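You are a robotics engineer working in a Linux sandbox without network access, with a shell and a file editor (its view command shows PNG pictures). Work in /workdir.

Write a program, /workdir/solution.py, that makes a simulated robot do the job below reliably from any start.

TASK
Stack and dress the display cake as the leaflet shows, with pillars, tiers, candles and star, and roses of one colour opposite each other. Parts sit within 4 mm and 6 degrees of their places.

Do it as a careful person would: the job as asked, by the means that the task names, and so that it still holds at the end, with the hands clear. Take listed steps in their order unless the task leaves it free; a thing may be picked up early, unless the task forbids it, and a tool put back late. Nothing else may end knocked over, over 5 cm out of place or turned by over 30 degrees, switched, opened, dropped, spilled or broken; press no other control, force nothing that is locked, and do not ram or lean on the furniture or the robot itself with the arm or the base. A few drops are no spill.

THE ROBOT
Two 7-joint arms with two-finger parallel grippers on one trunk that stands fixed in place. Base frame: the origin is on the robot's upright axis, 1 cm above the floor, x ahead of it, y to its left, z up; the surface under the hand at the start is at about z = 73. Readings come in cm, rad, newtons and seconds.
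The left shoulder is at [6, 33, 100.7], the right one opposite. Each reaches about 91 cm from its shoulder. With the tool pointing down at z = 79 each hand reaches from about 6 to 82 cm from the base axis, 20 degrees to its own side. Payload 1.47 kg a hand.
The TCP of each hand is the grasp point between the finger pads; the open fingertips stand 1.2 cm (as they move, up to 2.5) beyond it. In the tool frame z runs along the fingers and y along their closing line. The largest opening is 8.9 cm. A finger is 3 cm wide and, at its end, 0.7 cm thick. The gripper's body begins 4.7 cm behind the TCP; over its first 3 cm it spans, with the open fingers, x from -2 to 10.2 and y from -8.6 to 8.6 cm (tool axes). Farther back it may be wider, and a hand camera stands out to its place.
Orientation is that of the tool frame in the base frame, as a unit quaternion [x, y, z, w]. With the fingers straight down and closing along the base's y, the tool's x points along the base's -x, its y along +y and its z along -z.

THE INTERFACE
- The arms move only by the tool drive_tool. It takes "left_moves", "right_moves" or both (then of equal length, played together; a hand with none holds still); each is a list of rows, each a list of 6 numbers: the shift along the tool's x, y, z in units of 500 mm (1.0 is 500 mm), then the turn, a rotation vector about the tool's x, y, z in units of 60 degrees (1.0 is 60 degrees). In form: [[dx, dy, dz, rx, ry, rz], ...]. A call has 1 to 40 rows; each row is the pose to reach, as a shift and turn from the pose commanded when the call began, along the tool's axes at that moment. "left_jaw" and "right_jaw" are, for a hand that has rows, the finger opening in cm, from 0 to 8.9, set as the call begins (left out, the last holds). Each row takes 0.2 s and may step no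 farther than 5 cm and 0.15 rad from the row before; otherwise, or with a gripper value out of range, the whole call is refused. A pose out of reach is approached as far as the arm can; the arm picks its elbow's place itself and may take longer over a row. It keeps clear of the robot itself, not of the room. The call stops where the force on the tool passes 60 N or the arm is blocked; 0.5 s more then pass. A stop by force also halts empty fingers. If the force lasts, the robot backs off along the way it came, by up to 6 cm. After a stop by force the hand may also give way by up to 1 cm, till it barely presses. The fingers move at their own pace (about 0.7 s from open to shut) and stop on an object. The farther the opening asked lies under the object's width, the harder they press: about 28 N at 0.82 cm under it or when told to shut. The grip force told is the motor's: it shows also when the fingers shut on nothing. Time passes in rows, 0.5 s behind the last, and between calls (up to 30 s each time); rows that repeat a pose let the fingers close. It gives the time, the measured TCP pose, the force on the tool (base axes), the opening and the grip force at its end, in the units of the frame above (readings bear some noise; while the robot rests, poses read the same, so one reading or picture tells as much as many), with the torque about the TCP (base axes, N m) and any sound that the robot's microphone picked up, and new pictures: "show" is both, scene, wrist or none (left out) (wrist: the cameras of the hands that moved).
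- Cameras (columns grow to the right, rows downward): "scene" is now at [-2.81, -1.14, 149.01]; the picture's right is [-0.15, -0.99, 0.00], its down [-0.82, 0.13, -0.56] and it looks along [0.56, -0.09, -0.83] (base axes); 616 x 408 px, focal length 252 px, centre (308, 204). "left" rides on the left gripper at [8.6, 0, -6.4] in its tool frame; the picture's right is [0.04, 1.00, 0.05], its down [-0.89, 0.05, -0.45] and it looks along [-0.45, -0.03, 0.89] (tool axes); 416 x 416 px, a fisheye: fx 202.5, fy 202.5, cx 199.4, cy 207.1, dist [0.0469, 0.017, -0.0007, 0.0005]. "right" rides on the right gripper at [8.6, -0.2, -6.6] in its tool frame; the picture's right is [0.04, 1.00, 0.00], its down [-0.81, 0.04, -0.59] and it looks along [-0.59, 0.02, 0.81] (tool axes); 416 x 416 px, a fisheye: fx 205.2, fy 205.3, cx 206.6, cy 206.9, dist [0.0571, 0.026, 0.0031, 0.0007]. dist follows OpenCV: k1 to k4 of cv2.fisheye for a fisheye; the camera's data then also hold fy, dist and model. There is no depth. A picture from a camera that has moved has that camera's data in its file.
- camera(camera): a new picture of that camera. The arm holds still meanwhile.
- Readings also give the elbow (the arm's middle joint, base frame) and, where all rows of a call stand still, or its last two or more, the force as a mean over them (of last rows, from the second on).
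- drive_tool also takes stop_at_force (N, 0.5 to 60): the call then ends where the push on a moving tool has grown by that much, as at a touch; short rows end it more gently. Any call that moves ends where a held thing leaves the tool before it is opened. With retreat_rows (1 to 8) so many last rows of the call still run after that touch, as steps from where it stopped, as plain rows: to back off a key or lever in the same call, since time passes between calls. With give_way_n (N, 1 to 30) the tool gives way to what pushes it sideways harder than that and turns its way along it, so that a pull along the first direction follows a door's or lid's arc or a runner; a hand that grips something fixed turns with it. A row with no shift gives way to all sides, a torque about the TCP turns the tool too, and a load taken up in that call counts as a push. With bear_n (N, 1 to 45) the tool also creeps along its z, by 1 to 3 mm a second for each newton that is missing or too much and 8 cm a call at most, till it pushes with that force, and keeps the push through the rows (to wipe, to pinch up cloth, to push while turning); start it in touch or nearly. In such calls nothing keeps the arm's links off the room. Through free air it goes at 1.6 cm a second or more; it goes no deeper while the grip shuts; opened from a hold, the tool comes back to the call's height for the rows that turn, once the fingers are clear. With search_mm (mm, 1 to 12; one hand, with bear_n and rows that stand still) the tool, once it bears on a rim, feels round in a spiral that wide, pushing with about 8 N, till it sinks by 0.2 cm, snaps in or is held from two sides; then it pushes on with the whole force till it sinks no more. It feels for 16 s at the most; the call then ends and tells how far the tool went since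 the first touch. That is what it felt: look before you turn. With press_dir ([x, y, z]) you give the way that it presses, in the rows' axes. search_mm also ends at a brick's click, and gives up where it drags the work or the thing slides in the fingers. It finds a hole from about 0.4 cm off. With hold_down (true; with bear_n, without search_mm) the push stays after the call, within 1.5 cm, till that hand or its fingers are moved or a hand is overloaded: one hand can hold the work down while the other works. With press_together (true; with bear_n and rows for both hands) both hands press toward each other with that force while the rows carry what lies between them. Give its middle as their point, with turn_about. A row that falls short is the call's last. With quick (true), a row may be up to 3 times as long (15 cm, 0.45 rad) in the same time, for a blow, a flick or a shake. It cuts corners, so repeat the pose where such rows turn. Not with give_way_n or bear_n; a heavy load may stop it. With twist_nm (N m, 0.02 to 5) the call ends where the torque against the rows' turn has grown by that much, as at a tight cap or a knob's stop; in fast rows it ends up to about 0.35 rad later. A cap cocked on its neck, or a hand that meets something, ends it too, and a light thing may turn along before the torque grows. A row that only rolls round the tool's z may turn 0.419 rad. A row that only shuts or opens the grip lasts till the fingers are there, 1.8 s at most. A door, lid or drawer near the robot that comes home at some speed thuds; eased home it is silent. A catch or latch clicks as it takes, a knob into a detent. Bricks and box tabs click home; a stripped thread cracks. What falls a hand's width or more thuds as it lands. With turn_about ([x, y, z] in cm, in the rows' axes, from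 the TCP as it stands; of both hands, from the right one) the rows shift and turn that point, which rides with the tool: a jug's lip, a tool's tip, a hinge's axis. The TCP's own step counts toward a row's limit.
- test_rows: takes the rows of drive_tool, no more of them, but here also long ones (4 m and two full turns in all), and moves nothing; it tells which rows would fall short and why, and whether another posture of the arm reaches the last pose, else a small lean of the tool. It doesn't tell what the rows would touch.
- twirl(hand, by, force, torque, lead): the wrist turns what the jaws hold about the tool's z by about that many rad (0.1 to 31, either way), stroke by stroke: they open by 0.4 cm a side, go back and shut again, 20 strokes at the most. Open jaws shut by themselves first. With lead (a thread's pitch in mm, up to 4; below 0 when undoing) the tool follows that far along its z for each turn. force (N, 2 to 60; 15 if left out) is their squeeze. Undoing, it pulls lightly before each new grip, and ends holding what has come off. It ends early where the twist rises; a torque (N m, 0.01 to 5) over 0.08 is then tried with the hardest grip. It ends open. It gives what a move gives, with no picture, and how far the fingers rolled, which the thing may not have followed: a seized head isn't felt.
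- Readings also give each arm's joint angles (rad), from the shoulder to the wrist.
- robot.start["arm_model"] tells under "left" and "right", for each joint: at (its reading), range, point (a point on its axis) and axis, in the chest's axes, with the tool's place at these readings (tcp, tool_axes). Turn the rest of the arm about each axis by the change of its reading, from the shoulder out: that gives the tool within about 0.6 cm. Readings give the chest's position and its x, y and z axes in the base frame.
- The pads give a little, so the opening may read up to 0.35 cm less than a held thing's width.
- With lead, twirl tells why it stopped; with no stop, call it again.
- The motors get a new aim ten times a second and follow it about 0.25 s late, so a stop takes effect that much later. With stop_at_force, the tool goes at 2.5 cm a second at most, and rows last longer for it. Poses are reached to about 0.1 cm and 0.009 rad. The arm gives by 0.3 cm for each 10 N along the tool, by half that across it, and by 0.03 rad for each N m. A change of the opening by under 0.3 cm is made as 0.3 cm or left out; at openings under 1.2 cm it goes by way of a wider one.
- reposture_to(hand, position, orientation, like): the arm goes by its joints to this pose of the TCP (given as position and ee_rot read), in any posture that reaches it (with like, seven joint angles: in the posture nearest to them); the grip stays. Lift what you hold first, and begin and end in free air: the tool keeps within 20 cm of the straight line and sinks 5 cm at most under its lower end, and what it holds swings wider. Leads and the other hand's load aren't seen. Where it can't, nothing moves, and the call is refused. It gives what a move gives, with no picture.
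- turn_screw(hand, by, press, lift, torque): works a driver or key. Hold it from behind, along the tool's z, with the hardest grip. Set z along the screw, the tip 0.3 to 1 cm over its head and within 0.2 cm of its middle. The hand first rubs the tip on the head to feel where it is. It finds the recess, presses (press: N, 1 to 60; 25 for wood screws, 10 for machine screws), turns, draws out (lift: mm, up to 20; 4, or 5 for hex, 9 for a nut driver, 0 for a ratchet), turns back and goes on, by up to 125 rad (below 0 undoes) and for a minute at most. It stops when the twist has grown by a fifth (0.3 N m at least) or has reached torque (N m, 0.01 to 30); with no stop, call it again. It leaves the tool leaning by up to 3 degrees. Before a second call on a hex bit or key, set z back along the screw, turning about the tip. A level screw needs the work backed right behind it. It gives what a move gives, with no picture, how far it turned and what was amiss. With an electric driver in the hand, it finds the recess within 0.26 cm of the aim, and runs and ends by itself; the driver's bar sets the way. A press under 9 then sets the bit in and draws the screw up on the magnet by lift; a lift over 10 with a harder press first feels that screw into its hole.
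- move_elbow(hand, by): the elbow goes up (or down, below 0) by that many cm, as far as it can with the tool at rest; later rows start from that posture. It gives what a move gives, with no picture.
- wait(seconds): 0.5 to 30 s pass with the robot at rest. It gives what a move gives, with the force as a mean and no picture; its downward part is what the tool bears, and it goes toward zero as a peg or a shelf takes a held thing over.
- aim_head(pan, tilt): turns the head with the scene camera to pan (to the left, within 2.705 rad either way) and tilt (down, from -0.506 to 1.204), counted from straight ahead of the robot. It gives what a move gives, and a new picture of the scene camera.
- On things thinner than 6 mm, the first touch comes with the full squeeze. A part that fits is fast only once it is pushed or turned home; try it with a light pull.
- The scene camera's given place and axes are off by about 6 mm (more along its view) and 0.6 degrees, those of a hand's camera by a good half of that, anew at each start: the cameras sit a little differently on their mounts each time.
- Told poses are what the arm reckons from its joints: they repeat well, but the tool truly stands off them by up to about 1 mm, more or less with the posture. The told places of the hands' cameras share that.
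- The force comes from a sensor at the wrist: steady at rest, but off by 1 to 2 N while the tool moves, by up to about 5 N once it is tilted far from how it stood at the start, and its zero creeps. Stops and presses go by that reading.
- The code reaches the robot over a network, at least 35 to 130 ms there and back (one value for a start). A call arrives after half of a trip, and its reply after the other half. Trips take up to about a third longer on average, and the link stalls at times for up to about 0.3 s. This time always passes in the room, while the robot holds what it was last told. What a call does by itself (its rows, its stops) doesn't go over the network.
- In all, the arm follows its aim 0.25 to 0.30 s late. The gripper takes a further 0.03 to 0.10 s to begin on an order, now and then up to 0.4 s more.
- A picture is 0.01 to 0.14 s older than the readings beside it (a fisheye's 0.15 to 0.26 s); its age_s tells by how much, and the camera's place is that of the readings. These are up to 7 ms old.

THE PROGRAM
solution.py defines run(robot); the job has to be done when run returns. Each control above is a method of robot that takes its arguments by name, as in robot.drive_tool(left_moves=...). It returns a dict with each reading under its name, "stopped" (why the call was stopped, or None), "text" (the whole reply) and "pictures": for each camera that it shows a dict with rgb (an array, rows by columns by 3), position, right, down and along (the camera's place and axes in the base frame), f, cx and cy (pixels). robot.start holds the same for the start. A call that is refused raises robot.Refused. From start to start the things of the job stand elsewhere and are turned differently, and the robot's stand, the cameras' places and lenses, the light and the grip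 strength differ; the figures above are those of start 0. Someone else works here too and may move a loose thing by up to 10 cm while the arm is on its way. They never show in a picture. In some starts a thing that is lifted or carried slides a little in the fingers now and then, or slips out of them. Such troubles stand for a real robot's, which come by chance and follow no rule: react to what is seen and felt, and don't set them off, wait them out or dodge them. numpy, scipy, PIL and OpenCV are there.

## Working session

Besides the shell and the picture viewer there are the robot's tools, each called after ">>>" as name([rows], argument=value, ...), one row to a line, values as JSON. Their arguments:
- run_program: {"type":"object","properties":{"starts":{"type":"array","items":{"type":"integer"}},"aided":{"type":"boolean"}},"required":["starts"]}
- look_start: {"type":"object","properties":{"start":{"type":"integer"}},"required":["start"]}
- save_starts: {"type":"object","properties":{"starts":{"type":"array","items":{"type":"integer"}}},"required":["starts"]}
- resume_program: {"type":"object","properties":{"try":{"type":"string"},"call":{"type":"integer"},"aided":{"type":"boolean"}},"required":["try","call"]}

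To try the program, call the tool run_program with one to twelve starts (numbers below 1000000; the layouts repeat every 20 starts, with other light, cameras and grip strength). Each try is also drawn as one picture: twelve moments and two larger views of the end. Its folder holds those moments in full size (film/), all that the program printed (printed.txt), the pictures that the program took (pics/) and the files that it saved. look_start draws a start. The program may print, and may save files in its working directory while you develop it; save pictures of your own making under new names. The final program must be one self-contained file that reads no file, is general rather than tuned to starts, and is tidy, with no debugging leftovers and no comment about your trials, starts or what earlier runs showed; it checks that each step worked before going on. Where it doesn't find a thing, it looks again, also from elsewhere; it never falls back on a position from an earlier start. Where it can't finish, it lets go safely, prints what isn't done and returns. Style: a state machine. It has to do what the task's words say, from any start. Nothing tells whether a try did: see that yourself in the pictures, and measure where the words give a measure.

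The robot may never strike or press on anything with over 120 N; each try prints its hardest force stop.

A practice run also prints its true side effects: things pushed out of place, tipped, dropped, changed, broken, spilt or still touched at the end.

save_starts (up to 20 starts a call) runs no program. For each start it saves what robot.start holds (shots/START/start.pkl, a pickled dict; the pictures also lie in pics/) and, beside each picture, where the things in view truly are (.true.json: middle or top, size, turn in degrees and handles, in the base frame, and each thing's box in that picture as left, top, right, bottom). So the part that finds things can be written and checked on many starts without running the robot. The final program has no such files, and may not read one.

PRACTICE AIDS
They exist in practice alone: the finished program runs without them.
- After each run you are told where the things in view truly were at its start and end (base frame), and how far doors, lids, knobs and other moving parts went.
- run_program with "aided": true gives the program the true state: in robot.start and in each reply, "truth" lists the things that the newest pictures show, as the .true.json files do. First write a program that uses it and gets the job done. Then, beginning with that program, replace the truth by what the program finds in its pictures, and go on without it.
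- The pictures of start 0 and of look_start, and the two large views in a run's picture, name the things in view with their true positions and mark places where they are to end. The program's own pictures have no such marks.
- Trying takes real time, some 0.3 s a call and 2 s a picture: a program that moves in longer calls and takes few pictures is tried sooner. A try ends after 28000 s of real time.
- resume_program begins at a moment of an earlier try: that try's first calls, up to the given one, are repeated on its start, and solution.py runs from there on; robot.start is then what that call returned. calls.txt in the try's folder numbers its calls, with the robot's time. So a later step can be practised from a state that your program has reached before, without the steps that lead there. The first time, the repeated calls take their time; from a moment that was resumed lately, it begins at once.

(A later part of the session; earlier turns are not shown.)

```bash
cd /workdir && ls && wc -l src/* dev/* && cat src/00_head.py src/10_camera.py src/20_shapes.py
```

```text
build.sh
dev
pics
runs
shots
solution.py
src
start0
tab.py
      105 src/00_head.py
       88 src/10_camera.py
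      280 src/20_shapes.py
       92 src/25_fit.py
      154 src/27_find.py
      291 src/30_scene.py
      214 src/40_arm.py
      237 src/50_plan.py
      416 src/60_job.py
       25 dev/base.py
        3 dev/both.sh
        0 dev/cal0.pkl
       87 dev/cals.pkl
       29 dev/cam.py
       70 dev/e1.py
      574 dev/e2.py
      190 dev/e3.py
       96 dev/e4.py
       26 dev/e5.py
      197 dev/e6.py
        8 dev/ed.py
       29 dev/fake.py
       38 dev/harness.py
       18 dev/held.py
       64 dev/job_run.py
       50 dev/kin.py
       67 dev/lab.py
       10 dev/leaf.py
    28810 dev/log.pkl
       31 dev/logs.py
       19 dev/mk.py
       14 dev/mont.py
        9 dev/ms.py
       11 dev/mv.py
       10 dev/o0.txt
       10 dev/o1.txt
       16 dev/ob.py
       18 dev/ortho.py
       17 dev/ov.py
       27 dev/rect.py
       25 dev/replay.py
       12 dev/sc.py
    48669 dev/scenes0.pkl
    46045 dev/scenes1.pkl
       15 dev/show.py
   257722 dev/sight0.pkl
   306593 dev/sight1.pkl
       46 dev/survey_run.py
       16 dev/t1.py
       22 dev/t10.py
       18 dev/t11.py
       26 dev/t12.py
       21 dev/t13.py
       14 dev/t14.py
        6 dev/t15.py
       15 dev/t16.py
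       11 dev/t17.py
       15 dev/t18.py
       10 dev/t19.py
       13 dev/t2.py
        8 dev/t20.py
       13 dev/t21.py
       26 dev/t22.py
       13 dev/t23.py
       13 dev/t24.py
        9 dev/t25.py
       19 dev/t26.py
       17 dev/t27.py
       43 dev/t28.py
       19 dev/t29.py
       46 dev/t3.py
       16 dev/t30.py
       10 dev/t31.py
       22 dev/t32.py
       14 dev/t33.py
       16 dev/t34.py
       11 dev/t35.py
       19 dev/t36.py
       17 dev/t4.py
       24 dev/t5.py
       25 dev/t6.py
       26 dev/t7.py
       26 dev/t8.py
       15 dev/t9.py
       14 dev/tr.py
       15 dev/tt.py
        1 dev/v0.py
        7 dev/v1.py
       10 dev/x_grip.py
   692278 total
"""Stack and dress the display cake as its leaflet shows.

A state machine (class Job) surveys the table, calibrates both hand cameras on the holes of the
bottom tier and reads the leaflet. For each seat, in the leaflet's order, it then locates, grasps,
carries, aims, inserts, releases and verifies one part.

Lengths are in cm. Poses are 4x4 matrices in the base frame. A part's own frame has its origin at
the foot and z along the axis. Shapes are given at nominal size; the kit's scale is measured.
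"""
import itertools
from contextlib import suppress
from dataclasses import dataclass
from enum import Enum, auto

import cv2
import numpy as np
from numpy.linalg import inv, norm
from scipy.optimize import least_squares
from scipy.spatial.transform import Rotation

UP = np.array([0.0, 0.0, 1.0])
DOWNWARD = np.diag([-1.0, 1.0, -1.0, 1.0])      # the tool pointing down, its camera toward the robot
HAND_EYE = np.array([8.6, 0.0, -6.5])           # about where that camera sits on the tool
WIDE_OPEN = 8.9


class Trouble(Exception):
    """A step did not work out."""


class NoWay(Trouble):
    """A move is not possible; nothing was touched."""


# ---------------------------------------------------------------------------------- geometry

def unit(v):
    return v / (norm(v, axis=-1, keepdims=True) + 1e-12)


def pose(position=(0, 0, 0), rotation=np.eye(3)):
    result = np.eye(4)
    result[:3, :3], result[:3, 3] = rotation, position
    return result


def turn(axis, degrees):
    """The pose that turns about the x, y or z axis; many poses for many angles."""
    i, j = {"x": (1, 2), "y": (2, 0), "z": (0, 1)}[axis]
    result = np.tile(np.eye(4), np.shape(degrees) + (1, 1))
    result[..., i, i] = result[..., j, j] = np.cos(np.radians(degrees))
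    result[..., j, i] = np.sin(np.radians(degrees))
    result[..., i, j] = -result[..., j, i]
    return result


def shift(x=0.0, y=0.0, z=0.0):
    """The pose that only shifts; many poses for many shifts."""
    offsets = np.stack(np.broadcast_arrays(x, y, z), -1)
    result = np.tile(np.eye(4), offsets.shape[:-1] + (1, 1))
    result[..., :3, 3] = offsets
    return result


def twist(vector):
    """The pose for a shift (first three numbers) and a rotation vector (last three)."""
    return pose(vector[:3], Rotation.from_rotvec(vector[3:]).as_matrix())


def rotation_vector(poses):
    return Rotation.from_matrix(poses[..., :3, :3]).as_rotvec()


def apply(poses, points):
    """Points (n, 3) moved by one pose, or by each of many."""
    return points @ np.swapaxes(poses[..., :3, :3], -1, -2) + poses[..., None, :3, 3]


def heading(frame):
    return np.degrees(np.arctan2(frame[1, 0], frame[0, 0]))


def lean(frame):
    return np.degrees(np.arccos(np.clip(frame[..., 2, 2], -1, 1)))


def wrapped(angle, period=360):
    return (angle + period / 2) % period - period / 2


def ring(radius, count, height=0.0, first=0.0):
    angles = np.radians(first) + np.arange(count) * 2 * np.pi / count
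    return np.stack([radius * np.cos(angles), radius * np.sin(angles), np.full(count, height)], 1)


def span(reach, step):
    count = int(round(reach / step))
    return np.arange(-count, count + 1) * step


def grid(*axes):
    """Every combination of the values, as one flat array for each axis."""
    return [values.ravel() for values in np.meshgrid(*axes, indexing="ij")]


# ----------------------------------------------------------------------------------- cameras

# Each paint's hue and its tolerance, then the strengths of colour over which it fades in and out.
PAINTS = {
    "cream": (70, 60, -1, 0, 0.45, 0.65),
    "white": (0, 999, -1, 0, 0.25, 0.45),
    "stem": (0, 999, -1, 0, 0.2, 0.45),
    "wood": (55, 30, -0.1, 0.2, 0.8, 1.1),
    "dowel": (55, 30, 0.1, 0.3, 0.8, 1.1),
    "gold": (68, 24, 0.55, 0.85, 8, 9),
    "wax": (35, 30, 0.5, 0.78, 8, 9),
    "ribbon": (30, 30, 0.4, 0.7, 8, 9),
    "red": (5, 32, 0.55, 0.9, 8, 9),
    "yellow": (79, 22, 0.55, 0.95, 8, 9),
    "paper": (0, 999, -1, 0, 0.3, 0.5),
    "print": (68, 25, 0.25, 0.5, 8, 9),
    "hole": (0, 999, -1, 0, 8, 9),
}
PALE_PAINTS = ("cream", "white", "wood")
ICING = (1.0, 0.95, 0.82)


@dataclass(eq=False)
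class Camera:
    """What is learnt about a camera: its true place as seen from its told one, and its colour cast."""
    name: str
    mount: np.ndarray
    gains: np.ndarray


class View:
    """One picture, with the means to look up points of the room in it."""

    def __init__(self, picture, camera):
        self.camera = camera
        self.told = pose(picture["position"], np.stack([picture[axis] for axis in ("right", "down", "along")], 1))
        self.focal = np.array([picture["f"], picture.get("fy", picture["f"])])
        self.centre = np.array([picture["cx"], picture["cy"]]) - 0.5
        self.fisheye = picture.get("dist")
        self.rgb = picture["rgb"].astype(np.float32) / 255
        self.usable = np.pad(np.ones(np.subtract(self.rgb.shape[:2], 6), np.uint8), 3)
        if self.fisheye is not None:
            rows, columns = np.indices(self.usable.shape)
            self.usable[np.hypot(columns - columns.mean(), rows - rows.mean()) > 0.55 * len(rows)] = 0

    @property
    def frame(self):
        return self.told @ self.camera.mount

    @property
    def eye(self):
        return self.frame[:3, 3]

    def project(self, points):
        local = (points - self.eye) @ self.frame[:3, :3]
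        if self.fisheye is None:
            return self.centre + self.focal * local[..., :2] / np.maximum(local[..., 2:], 1e-3)
        angle = np.arctan2(np.hypot(local[..., :1], local[..., 1:2]), local[..., 2:])
        bent = angle * np.polyval([*self.fisheye[::-1], 1], angle ** 2)
        return self.centre + self.focal * bent * unit(local[..., :2])

    def hull(self, points):
        return cv2.convexHull(self.project(points).round().astype(np.int32))

    def cover(self, points):
        """Mark what lies behind the hull of these points as hidden."""
        cv2.fillConvexPoly(self.usable, self.hull(points), 0)

    def shows(self, pixels):
        columns, rows = np.moveaxis(np.clip(pixels + 0.5, 0, np.array(self.usable.shape[::-1]) - 1).astype(int), -1, 0)
        return self.usable[rows, columns] > 0

    def sample(self, pixels):
        """The colours, with the cast taken out, at pixels (rows, columns, 2)."""
        colours = cv2.remap(self.rgb, pixels.astype(np.float32), None, cv2.INTER_CUBIC)
        return np.maximum(colours, 0) * self.camera.gains.astype(np.float32)


def likeness(colours, paint):
    """How much each colour looks like the paint (a row of PAINTS), from 0 to 1."""
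    red, green, blue = np.moveaxis(np.log(colours + 0.02), -1, 0)
    hue, tolerance, faint, full, rich, garish = paint
    strength = np.hypot(red - green, green - blue)
    off = wrapped(np.degrees(np.arctan2(green - blue, red - green)) - hue) * np.minimum(strength / 0.25, 1)
    within = np.minimum((strength - faint) / (full - faint), (garish - strength) / (garish - rich)).clip(0, 1)
    return within * np.exp(-(off / tolerance) ** 4)


# ------------------------------------------------------------------------------------ shapes

@dataclass(frozen=True)
class Kind:
    """What is known of one kind of thing, at nominal size."""
    profile: tuple          # (radius, height, paint of the stretch that begins here), foot first
    holes: tuple = ()       # (x, y, radius) of each hole in the deck
    deck: float = 0.0       # height of the face that carries other parts
    body: float = 0.0       # height of the middle of what is seen
    peg: float = 0.0        # how far it sinks into, or onto, its seat
    drop: float = 0.0       # how much of that it slides by itself, once let go
    catch: float = 0.18     # how far apart the tries lie when its hole is felt for
    entry: float = 0.6      # how far it must have sunk to be let go
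    grip: float = 0.0       # height at which the pads take it
    tips: float = 0.0       # height down to which the fingertips reach
    width: float = 0.0      # its width between the pads
    squeeze: float = 0.9    # how far under that width the jaws are driven
    soft: bool = False      # whether it narrows as a whole in a grip
    rest: int = 90          # the lean, in degrees, at which it is best set down on the table
    wobble: int = 0         # degrees by which it can tip toward a pad
    count: int = 1          # how many the kit has
    period: int = 0         # degrees after which it looks the same; 0 if it is round
    block: tuple = (0, 0)   # for a holder, the half lengths of its straight sides


def drilled(reach, first, radius):
    return tuple((x, y, radius) for x, y, _ in ring(reach, 4, 0, first))


def rose(paint):
    return Kind(((0.12, 0, "stem"), (0.21, 0.25, "stem"), (0.21, 1.8, paint), (0.68, 1.85, paint),
                 (1.22, 2.14, paint), (1.43, 2.82, paint), (1.05, 3.35, paint), (0.48, 3.7, paint)),
                body=2.75, peg=1.8, drop=1.05, grip=2.7, tips=1.2, width=2.75, squeeze=0.55, rest=62, wobble=18,
                count=2)


KINDS = {
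    "bottom tier": Kind(((10.5, 0, "gold"), (10.5, 0.4, "gold"), (8.9, 0.4, None), (8.55, 1.05, "ribbon"),
                         (8.55, 2.95, "cream"), (8.5, 7.0, "cream"), (8.38, 7.28, "cream"), (8.1, 7.4, "cream")),
                        holes=drilled(6.6, 0, 0.25) + drilled(4.243, 45, 0.51), deck=7.4, body=7.4, period=90),
    "middle tier": Kind(((6.2, 1.0, "white"), (6.2, 1.4, "white"), (5.55, 1.4, None), (5.25, 2.05, "ribbon"),
                         (5.25, 3.2, "cream"), (5.2, 5.6, "cream"), (5.08, 5.88, "cream"), (4.8, 6.0, "cream"),
                         (0.6, 6.0, "dowel"), (0.6, 8.4, "dowel"), (0.42, 8.6, "dowel")),
                        holes=drilled(4.1, 0, 0.25), deck=6.0, body=6.0, peg=1.0, grip=7.5, tips=6.35, width=1.2,
                        catch=0.3, entry=-0.5, squeeze=0.45, soft=True, rest=0, period=90),
    "top tier": Kind(((3.05, 0.1, None), (2.85, 0.6, "ribbon"), (2.85, 1.65, "cream"), (2.8, 4.2, "cream"),
                      (2.68, 4.48, "cream"), (2.4, 4.6, "cream")),
                     holes=((0, 0, 0.27),), deck=4.6, body=3.0, peg=2.6, grip=3.0, tips=1.3, width=5.6,
                     catch=0.3, squeeze=0.5, soft=True, rest=0),
    "pillar": Kind(((0.3, 0, "white"), (0.47, 0.35, "white"), (0.47, 3.5, "white"), (0.95, 3.5, "white"),
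                    (0.95, 3.88, "white"), (0.79, 4.35, "white"), (0.71, 7.5, "white"), (0.9, 8.18, "white"),
                    (0.9, 8.7, "white")),
                   holes=((0, 0, 0.48),), deck=8.7, body=6.5, peg=3.5, grip=8.3, tips=6.3, width=1.75,
                   catch=0.28, count=4),
    "candle": Kind(((0.12, 0, "gold"), (0.21, 0.25, "gold"), (0.21, 1.8, "gold"), (0.4, 1.8, "gold"),
                    (0.66, 2.08, "gold"), (0.68, 2.58, "gold"), (0.45, 2.58, "wax"), (0.45, 8.0, "wax"),
                    (0.22, 8.35, "wax")),
                   body=5.2, peg=1.8, grip=6.9, tips=5.6, width=0.9, count=4),
    "star": Kind(((0.12, 0, "gold"), (0.22, 0.25, "gold"), (0.22, 1.5, "gold"), (0.6, 1.5, "gold"),
                  (0.6, 1.7, "gold"), (0.22, 1.7, "gold"), (0.22, 4.5, "gold")),
                 body=5.5, peg=1.5, grip=5.7, tips=4.4, width=0.6, period=180),
    "red rose": rose("red"),
    "yellow rose": rose("yellow"),
    "pillar holder": Kind(((0.5, 0, "wood"), (0.5, 4.4, "wood")), deck=4.4, body=4.4, period=90, block=(5.15, 5.15),
                          holes=drilled(4.243, 45, 0.51)),
    "candle holder": Kind(((0.5, 0, "wood"), (0.5, 2.6, "wood")), deck=2.6, body=2.6, period=180, block=(6.7, 7.9),
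                          holes=tuple((x, y, 0.25) for x, y in zip(*grid(span(5, 5), span(6, 6))))),
}
STAR_RADII, STAR_THICKNESS, WICK = (2.4, 1.05), 0.6, 0.6
LEAFLET_LEAN, LEAFLET_FOOT = 29.4, 0.4
LEAFLET_HEIGHT, PLAN_CENTRE, PLAN_RADIUS, PLAN_ROSES = 0.71, (0.165, 0.155, 0), 0.122, 0.083    # in leaflet widths


class Solid:
    """A stack of upright slabs with rounded corners: (half length, half width, radius, bottom, top)."""

    def __init__(self, *slabs):
        self.slabs = np.array(slabs, float)

    def distance(self, points):
        """How far the points (in its own frame) lie outside; rough beyond a hand's width."""
        hull = np.r_[self.slabs[:, :3].max(0), self.slabs[:, 3].min(), self.slabs[:, 4].max()]
        result = self.slab_distance(points, hull)
        near = result < 4
        result[near] = self.slab_distance(points[near][:, None], self.slabs.T).min(1)
        return result

    @staticmethod
    def slab_distance(points, slab):
        x, y, z = np.moveaxis(points, -1, 0)
        aside = np.hypot(np.maximum(np.abs(x) - slab[0], 0), np.maximum(np.abs(y) - slab[1], 0)) - slab[2]
        above = np.maximum(slab[3] - z, z - slab[4])
        return np.hypot(np.maximum(aside, 0), np.maximum(above, 0))


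class Figure(Solid):
    """A solid with edges: (point, tangent, both faces' normals, outward, always seen, paint)."""
    turned = False      # whether it is round but for its holes

    def __init__(self, slabs, edges):
        super().__init__(*slabs)
        (self.points, self.tangents, self.face_a, self.face_b, self.outward, self.marked,
         paints) = map(np.array, zip(*edges))
        self.paints, self.on_hole = np.array([PAINTS[paint] for paint in paints]), paints == "hole"
        self.worth = np.where(self.on_hole | (paints == "stem"), 3, 1)
        self.polarity = 1.0 * self.on_hole - (paints == "wood")      # 1: darker inside, -1: lighter

    def hides(self, points, eye, grow):
        """Which points it hides from the eye when widened by a margin (all in its own frame)."""
        return np.zeros(len(points), bool)

    def contour(self, eye):
        """Indices of the edges seen from the eye (in its own frame)."""
        sight = eye - self.points
        front_a, front_b = (sight * self.face_a).sum(1) > 0, (sight * self.face_b).sum(1) > 0
        seen = np.flatnonzero(np.where(self.marked, front_b, front_a != front_b))
        return seen[~self.hides(self.points[seen], eye, -0.02)]


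class Leaflet(Figure):
    """The card that leans back from its lower right corner, with the cake's plan in a gold ring."""

    def __init__(self, width):
        axes = width * turn("y", LEAFLET_LEAN)[:3, :3] @ np.array([[0, 0, -1], [1, 0, 0], [0, 1, 0]])
        half = np.array([0.5, LEAFLET_HEIGHT / 2, 0])
        lines = [(half * (1 + out + share * along), along * half / 20, out, "paper")
                 for out, along in zip(ring(1, 4), ring(1, 4, 0, 90)) for share in span(1, 1 / 20)]
        lines += [(PLAN_CENTRE + PLAN_RADIUS * out, along * PLAN_RADIUS / 4, out, "print")
                  for out, along in zip(ring(1, 60), ring(1, 60, 0, 90))]
        self.front, self.extent = unit(axes[:, 2]), axes @ (2 * half)
        self.roses = (PLAN_CENTRE + ring(PLAN_ROSES, 4)[:, None] + ring(0.006, 8)) @ axes.T
        super().__init__([], [(axes @ point, axes @ along, self.front, self.front, axes @ out, True, paint)
                              for point, along, out, paint in lines])

    def distance(self, points):
        beyond = np.concatenate([points - self.extent, -points[..., 1:2], points @ self.front[:, None]], -1)
        return norm(np.maximum(beyond - 0.3, 0), axis=-1)


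class Shape(Figure):
    """A part or holder of the kit."""

    def __init__(self, name, scale):
        kind = KINDS[name]
        self.name, self.scale = name, scale
        self.period, self.catch, self.entry, self.squeeze, self.soft, self.rest, self.wobble = (
            kind.period, kind.catch, kind.entry, kind.squeeze, kind.soft, kind.rest, kind.wobble)
        self.deck, self.body, self.peg, self.drop, self.grip, self.tips, self.width = (
            scale * value for value in (kind.deck, kind.body, kind.peg, kind.drop, kind.grip, kind.tips, kind.width))
        self.holes = [(np.array([x, y, kind.deck]) * scale, radius * scale) for x, y, radius in kind.holes]
        self.block = scale * np.array(kind.block)
        self.turned = name != "star" and not self.block.any()
        self.profile = scale * np.array([point[:2] for point in kind.profile])
        self.radius, self.height = self.profile.max(0)
        stretch = np.searchsorted(self.profile[:, 1], self.body - 0.01) - 1
        self.paint, self.girth = kind.profile[stretch][2], self.profile[stretch, 0] + self.block.mean()
        stretches = [(a, b) for a, b in zip(self.profile, self.profile[1:]) if b[1] > a[1]]
        self.drums = [(min(a[0], b[0]), a[1], b[1]) for a, b in stretches]
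        slabs = [(*self.block, max(a[0], b[0]), a[1], b[1]) for a, b in stretches]
        edges = self.block_edges() if self.block.any() else self.turned_edges([point[2] for point in kind.profile])
        if name == "star":
            edges += self.plate_edges()
            slabs.append((self.radius - 0.3, 0, STAR_THICKNESS / 2, self.body - self.radius, self.height))
        if name == "candle":
            slabs.append((0, 0, 0.1, self.height, self.height + WICK * scale))
        super().__init__(slabs, edges)

    def turned_edges(self, paints):
        """The rims, side lines and holes of a round part."""
        count = 120 if self.radius > 4 else 48
        spokes = ring(1, count)
        corners = np.vstack([(0, self.profile[0, 1]), self.profile, (0, self.height)])
        paints = paints[:1] + paints
        normals = unit(np.diff(corners, axis=0)[:, ::-1] * (1, -1))
        edges = []
        for i, (radius, height) in enumerate(self.profile):
            marked = paints[i] != paints[i + 1]
            if paints[i] and paints[i + 1]:
                for out, along in zip(spokes, ring(radius * 2 * np.pi / count, count, 0, 90)):
                    a, b = (n[0] * out + n[1] * UP for n in normals[i:i + 2])
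                    away = normals[i + 1, 1] * out - normals[i + 1, 0] * UP if marked else a + b
                    edges.append((radius * out + height * UP, along, a, b, away, marked, paints[i + 1]))
        sides = list(zip(spokes, ring(1, count, 0, -180 / count), ring(1, count, 0, 180 / count)))
        for low, high, normal, paint in zip(corners, corners[1:], normals, paints):
            pieces = int(np.ceil((high[1] - low[1]) / 0.25)) if paint else 0
            for piece in range(pieces):
                step = (high - low) / pieces
                radius, height = low + step * (piece + 0.5)
                edges += [(radius * out + height * UP, step[0] * out + step[1] * UP,
                           normal[0] * a + normal[1] * UP, normal[0] * b + normal[1] * UP, out, False, paint)
                          for out, a, b in sides]
        for centre, radius in self.holes:
            edges += [(centre + radius * out, np.cross(UP, out) * radius * np.pi / 8, UP, UP, out, True, "hole")
                      for out in ring(1, 16)]
        return edges

    def block_edges(self):
        """The straight edges of a holder's top."""
        half = np.r_[self.block, 0]
        edges = [(out * (half + self.radius) + share * along * half + self.height * UP, along * half / 12,
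                  out, UP, out, True, "wood")
                 for out, along in zip(ring(1, 4), ring(1, 4, 0, 90)) for share in span(1, 1 / 12)]
        self.radius += norm(half)
        return edges

    def plate_edges(self):
        """The outline of the star's plate, which lies in the part's x-z plane."""
        flat = ring(1, 10, 0, 90)[:, :2] * np.tile(STAR_RADII, 5)[:, None] * self.scale
        corners = np.stack([flat[:, 0], np.zeros(10), flat[:, 1] + self.body], 1)
        self.radius, _, self.height = corners.max(0)
        across = np.array([0, STAR_THICKNESS * self.scale / 2, 0])
        sides = np.roll(corners, -1, 0) - corners
        normals = unit(np.cross(across, sides))
        edges = []
        for i, (corner, side, normal) in enumerate(zip(corners, sides, normals)):
            for sign in (-1, 1):
                face = unit(sign * across)
                edges += [(corner + share * side + sign * across, side / 6, face, normal, face + normal, False, "gold")
                          for share in (np.arange(6) + 0.5) / 6]
                if i % 2 == 0:
                    edges.append((corner + sign * across / 2, across, normals[i - 1], normal,
                                  normals[i - 1] + normal, False, "gold"))
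        return edges

    def hides(self, points, eye, grow):
        rays = np.where(np.abs(eye - points) < 1e-9, 1e-9, eye - points)
        if self.block.any():
            half = np.r_[self.block + self.profile[0, 0] + grow, self.height / 2 - 0.05]
            ends = np.sort([(UP * self.height / 2 + sign * half - points) / rays for sign in (-1, 1)], 0).clip(0, 1)
            return ends[0].max(1) < ends[1].min(1)
        nearest = -(points[:, :2] * rays[:, :2]).sum(1) / (rays[:, :2] ** 2).sum(1)
        hidden = np.zeros(len(points), bool)
        for radius, low, high in self.drums:
            ends = np.sort([(level - points[:, 2]) / rays[:, 2] for level in (low + 0.02, high - 0.05)], 0).clip(0, 1)
            closest = points[:, :2] + nearest.clip(*ends)[:, None] * rays[:, :2]
            hidden |= (ends[1] > ends[0]) & (norm(closest, axis=1) < radius + grow)
        return hidden | self.plate_hides(points, unit(rays), grow) if self.name == "star" else hidden

    def plate_hides(self, points, rays, grow):
        outer, inner = np.multiply(STAR_RADII, self.scale)
        starts = points - UP * self.body
        steps = np.maximum(span(outer, 0.15) - (starts * rays).sum(1, keepdims=True), 0)
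        x, y, z = np.moveaxis(starts[:, None] + steps[..., None] * rays[:, None], -1, 0)
        off_tip = np.abs(wrapped(np.arctan2(x, z), 0.4 * np.pi))
        rim = outer * inner * np.sin(np.pi / 5) / (outer * np.sin(off_tip) + inner * np.sin(np.pi / 5 - off_tip))
        return ((np.hypot(x, z) < rim + grow) & (np.abs(y) < STAR_THICKNESS * self.scale / 2 + grow)).any(1)


@dataclass(eq=False)
class Thing:
    """A shape at a place. It rides on its carrier: a holder, a tier or a hand."""
    shape: Solid
    local: np.ndarray
    carrier: object = None

    @property
    def pose(self):
        return self.local if self.carrier is None else self.carrier.pose @ self.local

    @property
    def middle(self):
        return (self.pose @ shift(z=self.shape.body))[:3, 3]

    def put(self, where, carrier):
        self.carrier, self.local = carrier, where if carrier is None else inv(carrier.pose) @ where

    def distance(self, points):
        return self.shape.distance(apply(inv(self.pose), points))

    def hides(self, points, eye):
        """Which of the points it hides from the eye."""
        shape, inward = self.shape, inv(self.pose)
        points, (eye,) = apply(inward, points), apply(inward, eye[None])
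        hidden = norm(np.cross(unit(points - eye), UP * shape.height / 2 - eye), axis=1) < np.hypot(
            shape.radius, shape.height / 2) + 0.2
        if hidden.any():
            hidden[hidden] = shape.hides(points[hidden], eye, 0.12)
        return hidden
```

```bash
cd /workdir && cat src/25_fit.py src/27_find.py
```

```text
# -------------------------------------------------------------------- matching shapes to views

class Outline:
    """The edges of a shape that one view shows, were the shape near a given pose."""

    def __init__(self, shape, where, view, blockers):
        eye, = apply(inv(where), view.eye[None])
        seen = shape.contour(eye)
        seen = seen[view.shows(view.project(apply(where, shape.points[seen])))]
        for blocker in blockers:
            seen = seen[~blocker.hides(apply(where, shape.points[seen]), view.eye)]
        self.view, self.points, self.on_hole = view, shape.points[seen], shape.on_hole[seen]
        self.on_rim = shape.turned & ~self.on_hole
        self.paints, self.polarity = shape.paints[seen].T, shape.polarity[seen]
        across = np.cross(shape.tangents[seen], unit(self.points - eye))
        self.pixel = norm(self.points - eye, axis=1) / view.focal[0]
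        self.weights = norm(across, axis=1) / self.pixel * shape.worth[seen]
        self.outward = unit(across) * np.sign((across * shape.outward[seen]).sum(1, keepdims=True))

    def support(self, poses, slack=0.0):
        """For each pose, the length of outline with the right paint inside and another colour outside."""
        step = self.outward * np.maximum(slack, 1.5 * self.pixel)[:, None]
        deep, inner, outer = (self.view.sample(self.view.project(apply(poses, self.points + way * step)))
                              for way in (-2.3, -1, 1))
        change = np.log((outer + 0.04) / (inner + 0.04))
        contrast = np.where(self.polarity, (self.polarity * change.mean(2)).clip(0) / 0.3, norm(change, axis=2) / 0.25)
        painted = np.maximum(likeness(inner, self.paints), likeness(deep, self.paints) * (not slack))
        return (painted * (1 - np.exp(-contrast ** 2))) @ self.weights

    def match(self, where, reach):
        """Look across each edge, up to reach pixels away, for where the picture has it."""
        pixels = self.view.project(apply(where, self.points))
        self.normals = unit(self.view.project(apply(where, self.points + 0.01 * self.outward)) - pixels)
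        steps = span(reach + 2, 0.5)
        trace = self.view.sample(pixels[:, None] + steps[:, None] * self.normals[:, None])
        change = np.gradient(trace, axis=1)
        slope = np.where(self.polarity, (self.polarity * change.sum(2).T).clip(0), norm(change, axis=2).T).T
        before, here, after = slope[:, 3:-5], slope[:, 4:-4], slope[:, 5:-3]
        clear = here / (here + 0.06 * (trace[:, 4:-4].mean(2) + 0.1))
        merit = clear * (0.15 + likeness(trace[:, 1:-7], self.paints[..., None])) * (here >= np.maximum(before, after))
        best = np.arange(len(pixels)), np.argmax(merit * np.exp(-0.7 * (steps[4:-4] / reach) ** 2), 1)
        offset = steps[4:-4] + 0.25 * (after - before) / np.maximum(2 * here - before - after, 1e-6)
        self.found = pixels + offset[best].clip(-reach, reach)[:, None] * self.normals
        self.trust, self.matched_at = self.weights * merit[best] ** 2, where

    def misfit(self, where):
        """How far the edges lie from where they were matched, with outliers counting little."""
        unspun = where @ turn("z", heading(inv(where) @ self.matched_at))       # rims tell nothing of the spin
        points = np.where(self.on_rim[:, None], apply(unspun, self.points), apply(where, self.points))
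        error = ((self.view.project(points) - self.found) * self.normals).sum(1)
        return np.sign(error) * np.sqrt(0.5 * self.trust * np.log1p((error / 0.8) ** 2))


def outlines(shape, where, views, blockers):
    every = (Outline(shape, where, view, blockers) for view in views)
    return [outline for outline in every if outline.weights.sum() > 10]


def agreement(shape, poses, views, blockers, slack=0.0):
    """For each of some like poses, the share of the shape's outline that the views bear out."""
    seen = outlines(shape, poses[len(poses) // 2], views, blockers)
    total = sum(outline.weights.sum() for outline in seen) + 10
    return sum((outline.support(poses, slack) for outline in seen), np.zeros(len(poses))) / total


def scan(shape, poses, views, blockers, slack):
    return poses[np.argmax(agreement(shape, poses, views, blockers, slack))]


def fit(shape, where, views, blockers, freedom, pivot=None):
    """Move the shape until its outline lies on the pictures' edges.

    Freedom is how far it may plausibly shift (cm) and turn (rad) in the axes of the pivot.
    """
    pivot = where if pivot is None else pivot
    rest, amounts = inv(pivot) @ where, np.zeros(6)

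    def moved(trial):
        return pivot @ twist(trial * freedom) @ rest

    def errors(trial):
        place = moved(trial)
        return np.concatenate([trial] + [outline.misfit(place) for outline in seen])

    for reach in (4, 2.5, 1.5):
        seen = outlines(shape, moved(amounts), views, blockers)
        for outline in seen:
            outline.match(moved(amounts), reach)
        amounts = least_squares(errors, amounts, method="lm", xtol=1e-3, ftol=1e-3).x
    return moved(amounts)


def hole_turn(shape, where, views, blockers):
    """The pose turned about its axis so that the shape's holes lie on the darkest spots."""
    poses = where @ turn("z", span(shape.period / 2, 1))
    centres = apply(poses, np.array([centre for centre, _ in shape.holes]))
    darkness = np.zeros(len(poses))
    for view in views:
        pixels = view.project(centres)
        seen = view.shows(pixels)
        for blocker in blockers + [Thing(shape, where)]:
            seen &= ~blocker.hides(centres.reshape(-1, 3) + 0.15 * UP, view.eye).reshape(seen.shape)
        light = np.log(view.sample(pixels).mean(2) + 0.04)
        darkness += (seen * (np.median(light, 0) - light).clip(0, 0.7)).sum(1)
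    return poses[np.argmax(sum(np.roll(darkness, step) for step in range(-2, 3)))]


def turned_to_fit(shape, where, views, blockers):
    """The pose turned about its axis to where the shape fits the views best."""
    if not shape.period:
        return where
    if shape.holes and not shape.block.any():
        return hole_turn(shape, where, views, blockers)
    offsets = shift(*grid(span(4.2, 0.6), span(4.2, 0.6))) if shape.block.any() else shift([0.0])
    poses = [offsets @ where @ turn("z", angle) for angle in np.arange(0, shape.period, 5)]
    scores = [agreement(shape, alike, views, blockers, 0.05 * shape.radius) for alike in poses]
    return np.vstack(poses)[np.argmax(scores)]


def best_fit(shape, guess, rivals, views, blockers, freedom, pivot=None):
    """The fit from a guess or, if clearly better, from a rival; and how well the views bear it out."""
    poses = [fit(shape, where, views, blockers, np.array(freedom), pivot) for where in (guess, *rivals)]
    scores = [agreement(shape, where[None], views, blockers)[0] for where in poses]
    best = np.argmax(scores) if max(scores) > scores[0] + 0.03 else 0
    return poses[best], scores[best]


def located(shape, guess, views, blockers, reach):
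    """A shape's pose within reach of a guess and at its level, and how well the views bear it out."""
    rival = scan(shape, shift(*grid(span(reach, 0.2), span(reach, 0.2))) @ guess, views, blockers, 0.2)
    freedom = (0.5, 0.5, 0, 0, 0, 0.05 * bool(shape.period or lean(guess) > 10))
    return best_fit(shape, guess, [rival], views, blockers, freedom, shift(*Thing(shape, guess).middle))


def blobs(paint, girth, level, views, centre, reach):
    """Points at a level, near a centre, where the views show a patch of the paint, and how clearly; the best first."""
    cell = min(0.4, girth / 2)
    x, y = np.meshgrid(centre[0] + span(reach + 2 * girth, cell), centre[1] + span(reach + 2 * girth, cell))
    points = np.stack([x, y, np.full(x.shape, level)], -1)
    total, count = np.zeros(x.shape), 0.5
    for view in views:
        pixels = view.project(points)
        colours, seen = view.sample(pixels), view.shows(pixels)
        total += seen * likeness(colours, PAINTS[paint]) * (colours.max(2) if paint in PALE_PAINTS else 1)
        count += seen
    radii = np.hypot(*np.meshgrid(span(1.5 * girth + 0.5, cell), span(1.5 * girth + 0.5, cell)))
    inside, around = radii < girth, (radii > 1.1 * girth) & (radii < 1.5 * girth + 0.5)
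    score = cv2.filter2D(total / count, -1, inside / inside.sum() - around / around.sum())
    peaks = (score >= cv2.dilate(score, inside.astype(np.uint8))) & (score > 0.01)
    peaks &= np.hypot(x - centre[0], y - centre[1]) < reach
    order = np.argsort(-score[peaks])
    return points[peaks][order], score[peaks][order]


def tumbled(shape, spot, views, blockers):
    """The pose of a part that lies anyhow near a spot, and how well the views bear it out."""
    def best_with_slack(attitudes, offsets, slack):
        options = []
        for attitude in attitudes:
            poses = attitude @ offsets @ shift(z=-shape.body)
            seen = outlines(shape, poses[len(poses) // 2], views, blockers)
            merits = sum((outline.support(poses, slack) - 0.25 * outline.weights.sum() for outline in seen),
                         np.zeros(len(poses)))
            options.append((merits.max(), poses[merits.argmax()] @ shift(z=shape.body)))
        return sorted(options, key=lambda option: -option[0])

    blockers = [thing for thing in blockers if thing.distance(spot[None])[0] < 10]
    step, spins = 0.3 + 0.15 * shape.girth, (0, 45, 90, 135) if shape.name == "star" else (0,)
    across, along = span(0.8 + 0.4 * shape.girth, step), span(0.3 * shape.height, step)
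    attitudes = [shift(*spot) @ turn("z", bearing) @ turn("y", tilt) @ turn("z", spin)
                 for tilt in range(0, 181, 18) for spin in spins
                 for bearing in np.linspace(0, 360, int(1 + 22 * np.sin(np.radians(tilt))), endpoint=False)]
    finalists = []
    for _, centre in best_with_slack(attitudes, shift(*grid(across, across, along)), 0.3)[:6]:
        for angle, way in ((8, 0.3), (4, 0.15)):
            tips = [centre @ turn("x", x) @ turn("y", y) for x, y in itertools.product(span(angle, angle), repeat=2)]
            _, centre = best_with_slack(tips, shift(*grid(span(way, way), span(way, way), span(4 * way, way))), way * 0.7)[0]
        freedom = np.array([0.3, 0.3, 0.3, 0.1, 0.1, 0.3 * (not shape.turned)])
        finalists.append(fit(shape, centre @ shift(z=-shape.body), views, blockers, freedom, centre) @ shift(z=shape.body))
    where = best_with_slack(finalists, shift([0.0]), 0)[0][1] @ shift(z=-shape.body)
    if shape.turned:
        where = where @ turn("z", np.degrees(np.arctan2(where[2, 1], where[2, 0])))
    return where, agreement(shape, where[None], views, blockers)[0]


def unmoved(part, before, after):
    """Whether two views of a hand show the part that it holds in the same place."""
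    mask = np.zeros_like(after.usable)
    for low, high in zip(part.shape.profile, part.shape.profile[1:]):
        rims = apply(part.pose, np.vstack([ring(radius, 16, height) for radius, height in (low, high)]))
        cv2.fillConvexPoly(mask, after.hull(rims), 1)
    pixels = np.argwhere(cv2.erode(mask, np.ones((3, 3))) & after.usable)[:, ::-1]
    offsets = np.stack(grid(span(3, 0.5), span(3, 0.5)), 1)

    def relief(view, places):
        slopes = np.gradient(np.log(cv2.GaussianBlur(view.rgb, (0, 0), 1) + 0.05), axis=(0, 1))
        slopes = np.dstack([cv2.remap(slope, places.astype(np.float32), None, cv2.INTER_CUBIC) for slope in slopes])
        return unit((slopes / np.hypot(norm(slopes, axis=2, keepdims=True), 0.06)).reshape(len(places), -1))

    alike = relief(after, pixels + offsets[:, None]) @ relief(before, pixels[None])[0]
    return alike[len(offsets) // 2] > max(0.42, alike.max() - 0.05)


def pad_frame(part):
    """An upright frame between the pads that hold the part, with y along their closing line."""
    return shift(*(part.pose @ shift(z=part.shape.grip))[:3, 3]) @ turn("z", heading(part.carrier.pose @ turn("z", 90)) - 90)


def trimmed_pose(part, view, blockers):
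    """The pose of a held part, corrected along the closing line, which the hand's view shows best."""
    return fit(part.shape, part.pose, [view], blockers, np.array([0, 0.05, 0, 0.01, 0, 0]), pad_frame(part))


def shown_pose(part, views):
    """The pose in the hand of a part that may have slid and tipped between the pads; the views are in the tool frame."""
    shape = part.shape
    pivot = shift(*(part.local @ shift(z=shape.grip))[:3, 3] * (1, 0, 1))
    squash = np.diag([1, part.carrier.read("finger_gap") / shape.width if shape.soft else 1, 1, 1])
    held = squash @ pose(rotation=part.local[:3, :3]) @ shift(z=-shape.grip)
    (x, z), options = grid(span(1.2, 0.3), span(1.5, 0.3)), []
    for tilt, roll in itertools.product(span(45, 3), span(shape.wobble, 6)):
        poses = pivot @ shift(x, 0, z) @ turn("y", tilt) @ turn("x", roll) @ held
        seen = outlines(shape, poses[len(poses) // 2], views, [])
        merits = sum((outline.support(poses, 0.2) - 0.25 * outline.weights.sum() for outline in seen), 0 * x)
        options.append((merits.max(), poses[merits.argmax()]))
    rivals = [where for _, where in sorted(options, key=lambda option: -option[0])[:3]]
    freedom = (0.3, 0.1, 0.3, 0.01 + np.radians(shape.wobble) / 2, 0.1, 0)
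    where, score = best_fit(shape, pivot @ held, rivals, views, [], freedom, pivot)
    return where @ inv(held) @ inv(squash) @ held, score


def seated_pose(part, views, blockers):
    """Where the views show a part that was put in its seat, and how well they bear it out."""
    shape = part.shape
    where = scan(shape, part.pose @ shift(z=span(shape.peg, 0.1).clip(0)), views, blockers, 0.1)
    where = fit(shape, where, views, blockers, np.array([0.02, 0.02, 0.3, 0.005, 0.005, 0.05 * bool(shape.period)]))
    return where, agreement(shape, where[None], views, blockers)[0]


def absent(part, views, blockers):
    """Whether the views look upon much of the part's place and show next to nothing of it."""
    length = sum(outline.weights.sum() for outline in outlines(part.shape, part.pose, views, blockers))
    poses = part.pose @ shift(*grid(span(0.2, 0.2), span(0.2, 0.2)))
    return length > 100 and agreement(part.shape, poses, views, blockers).max() < SEEN / 3
```

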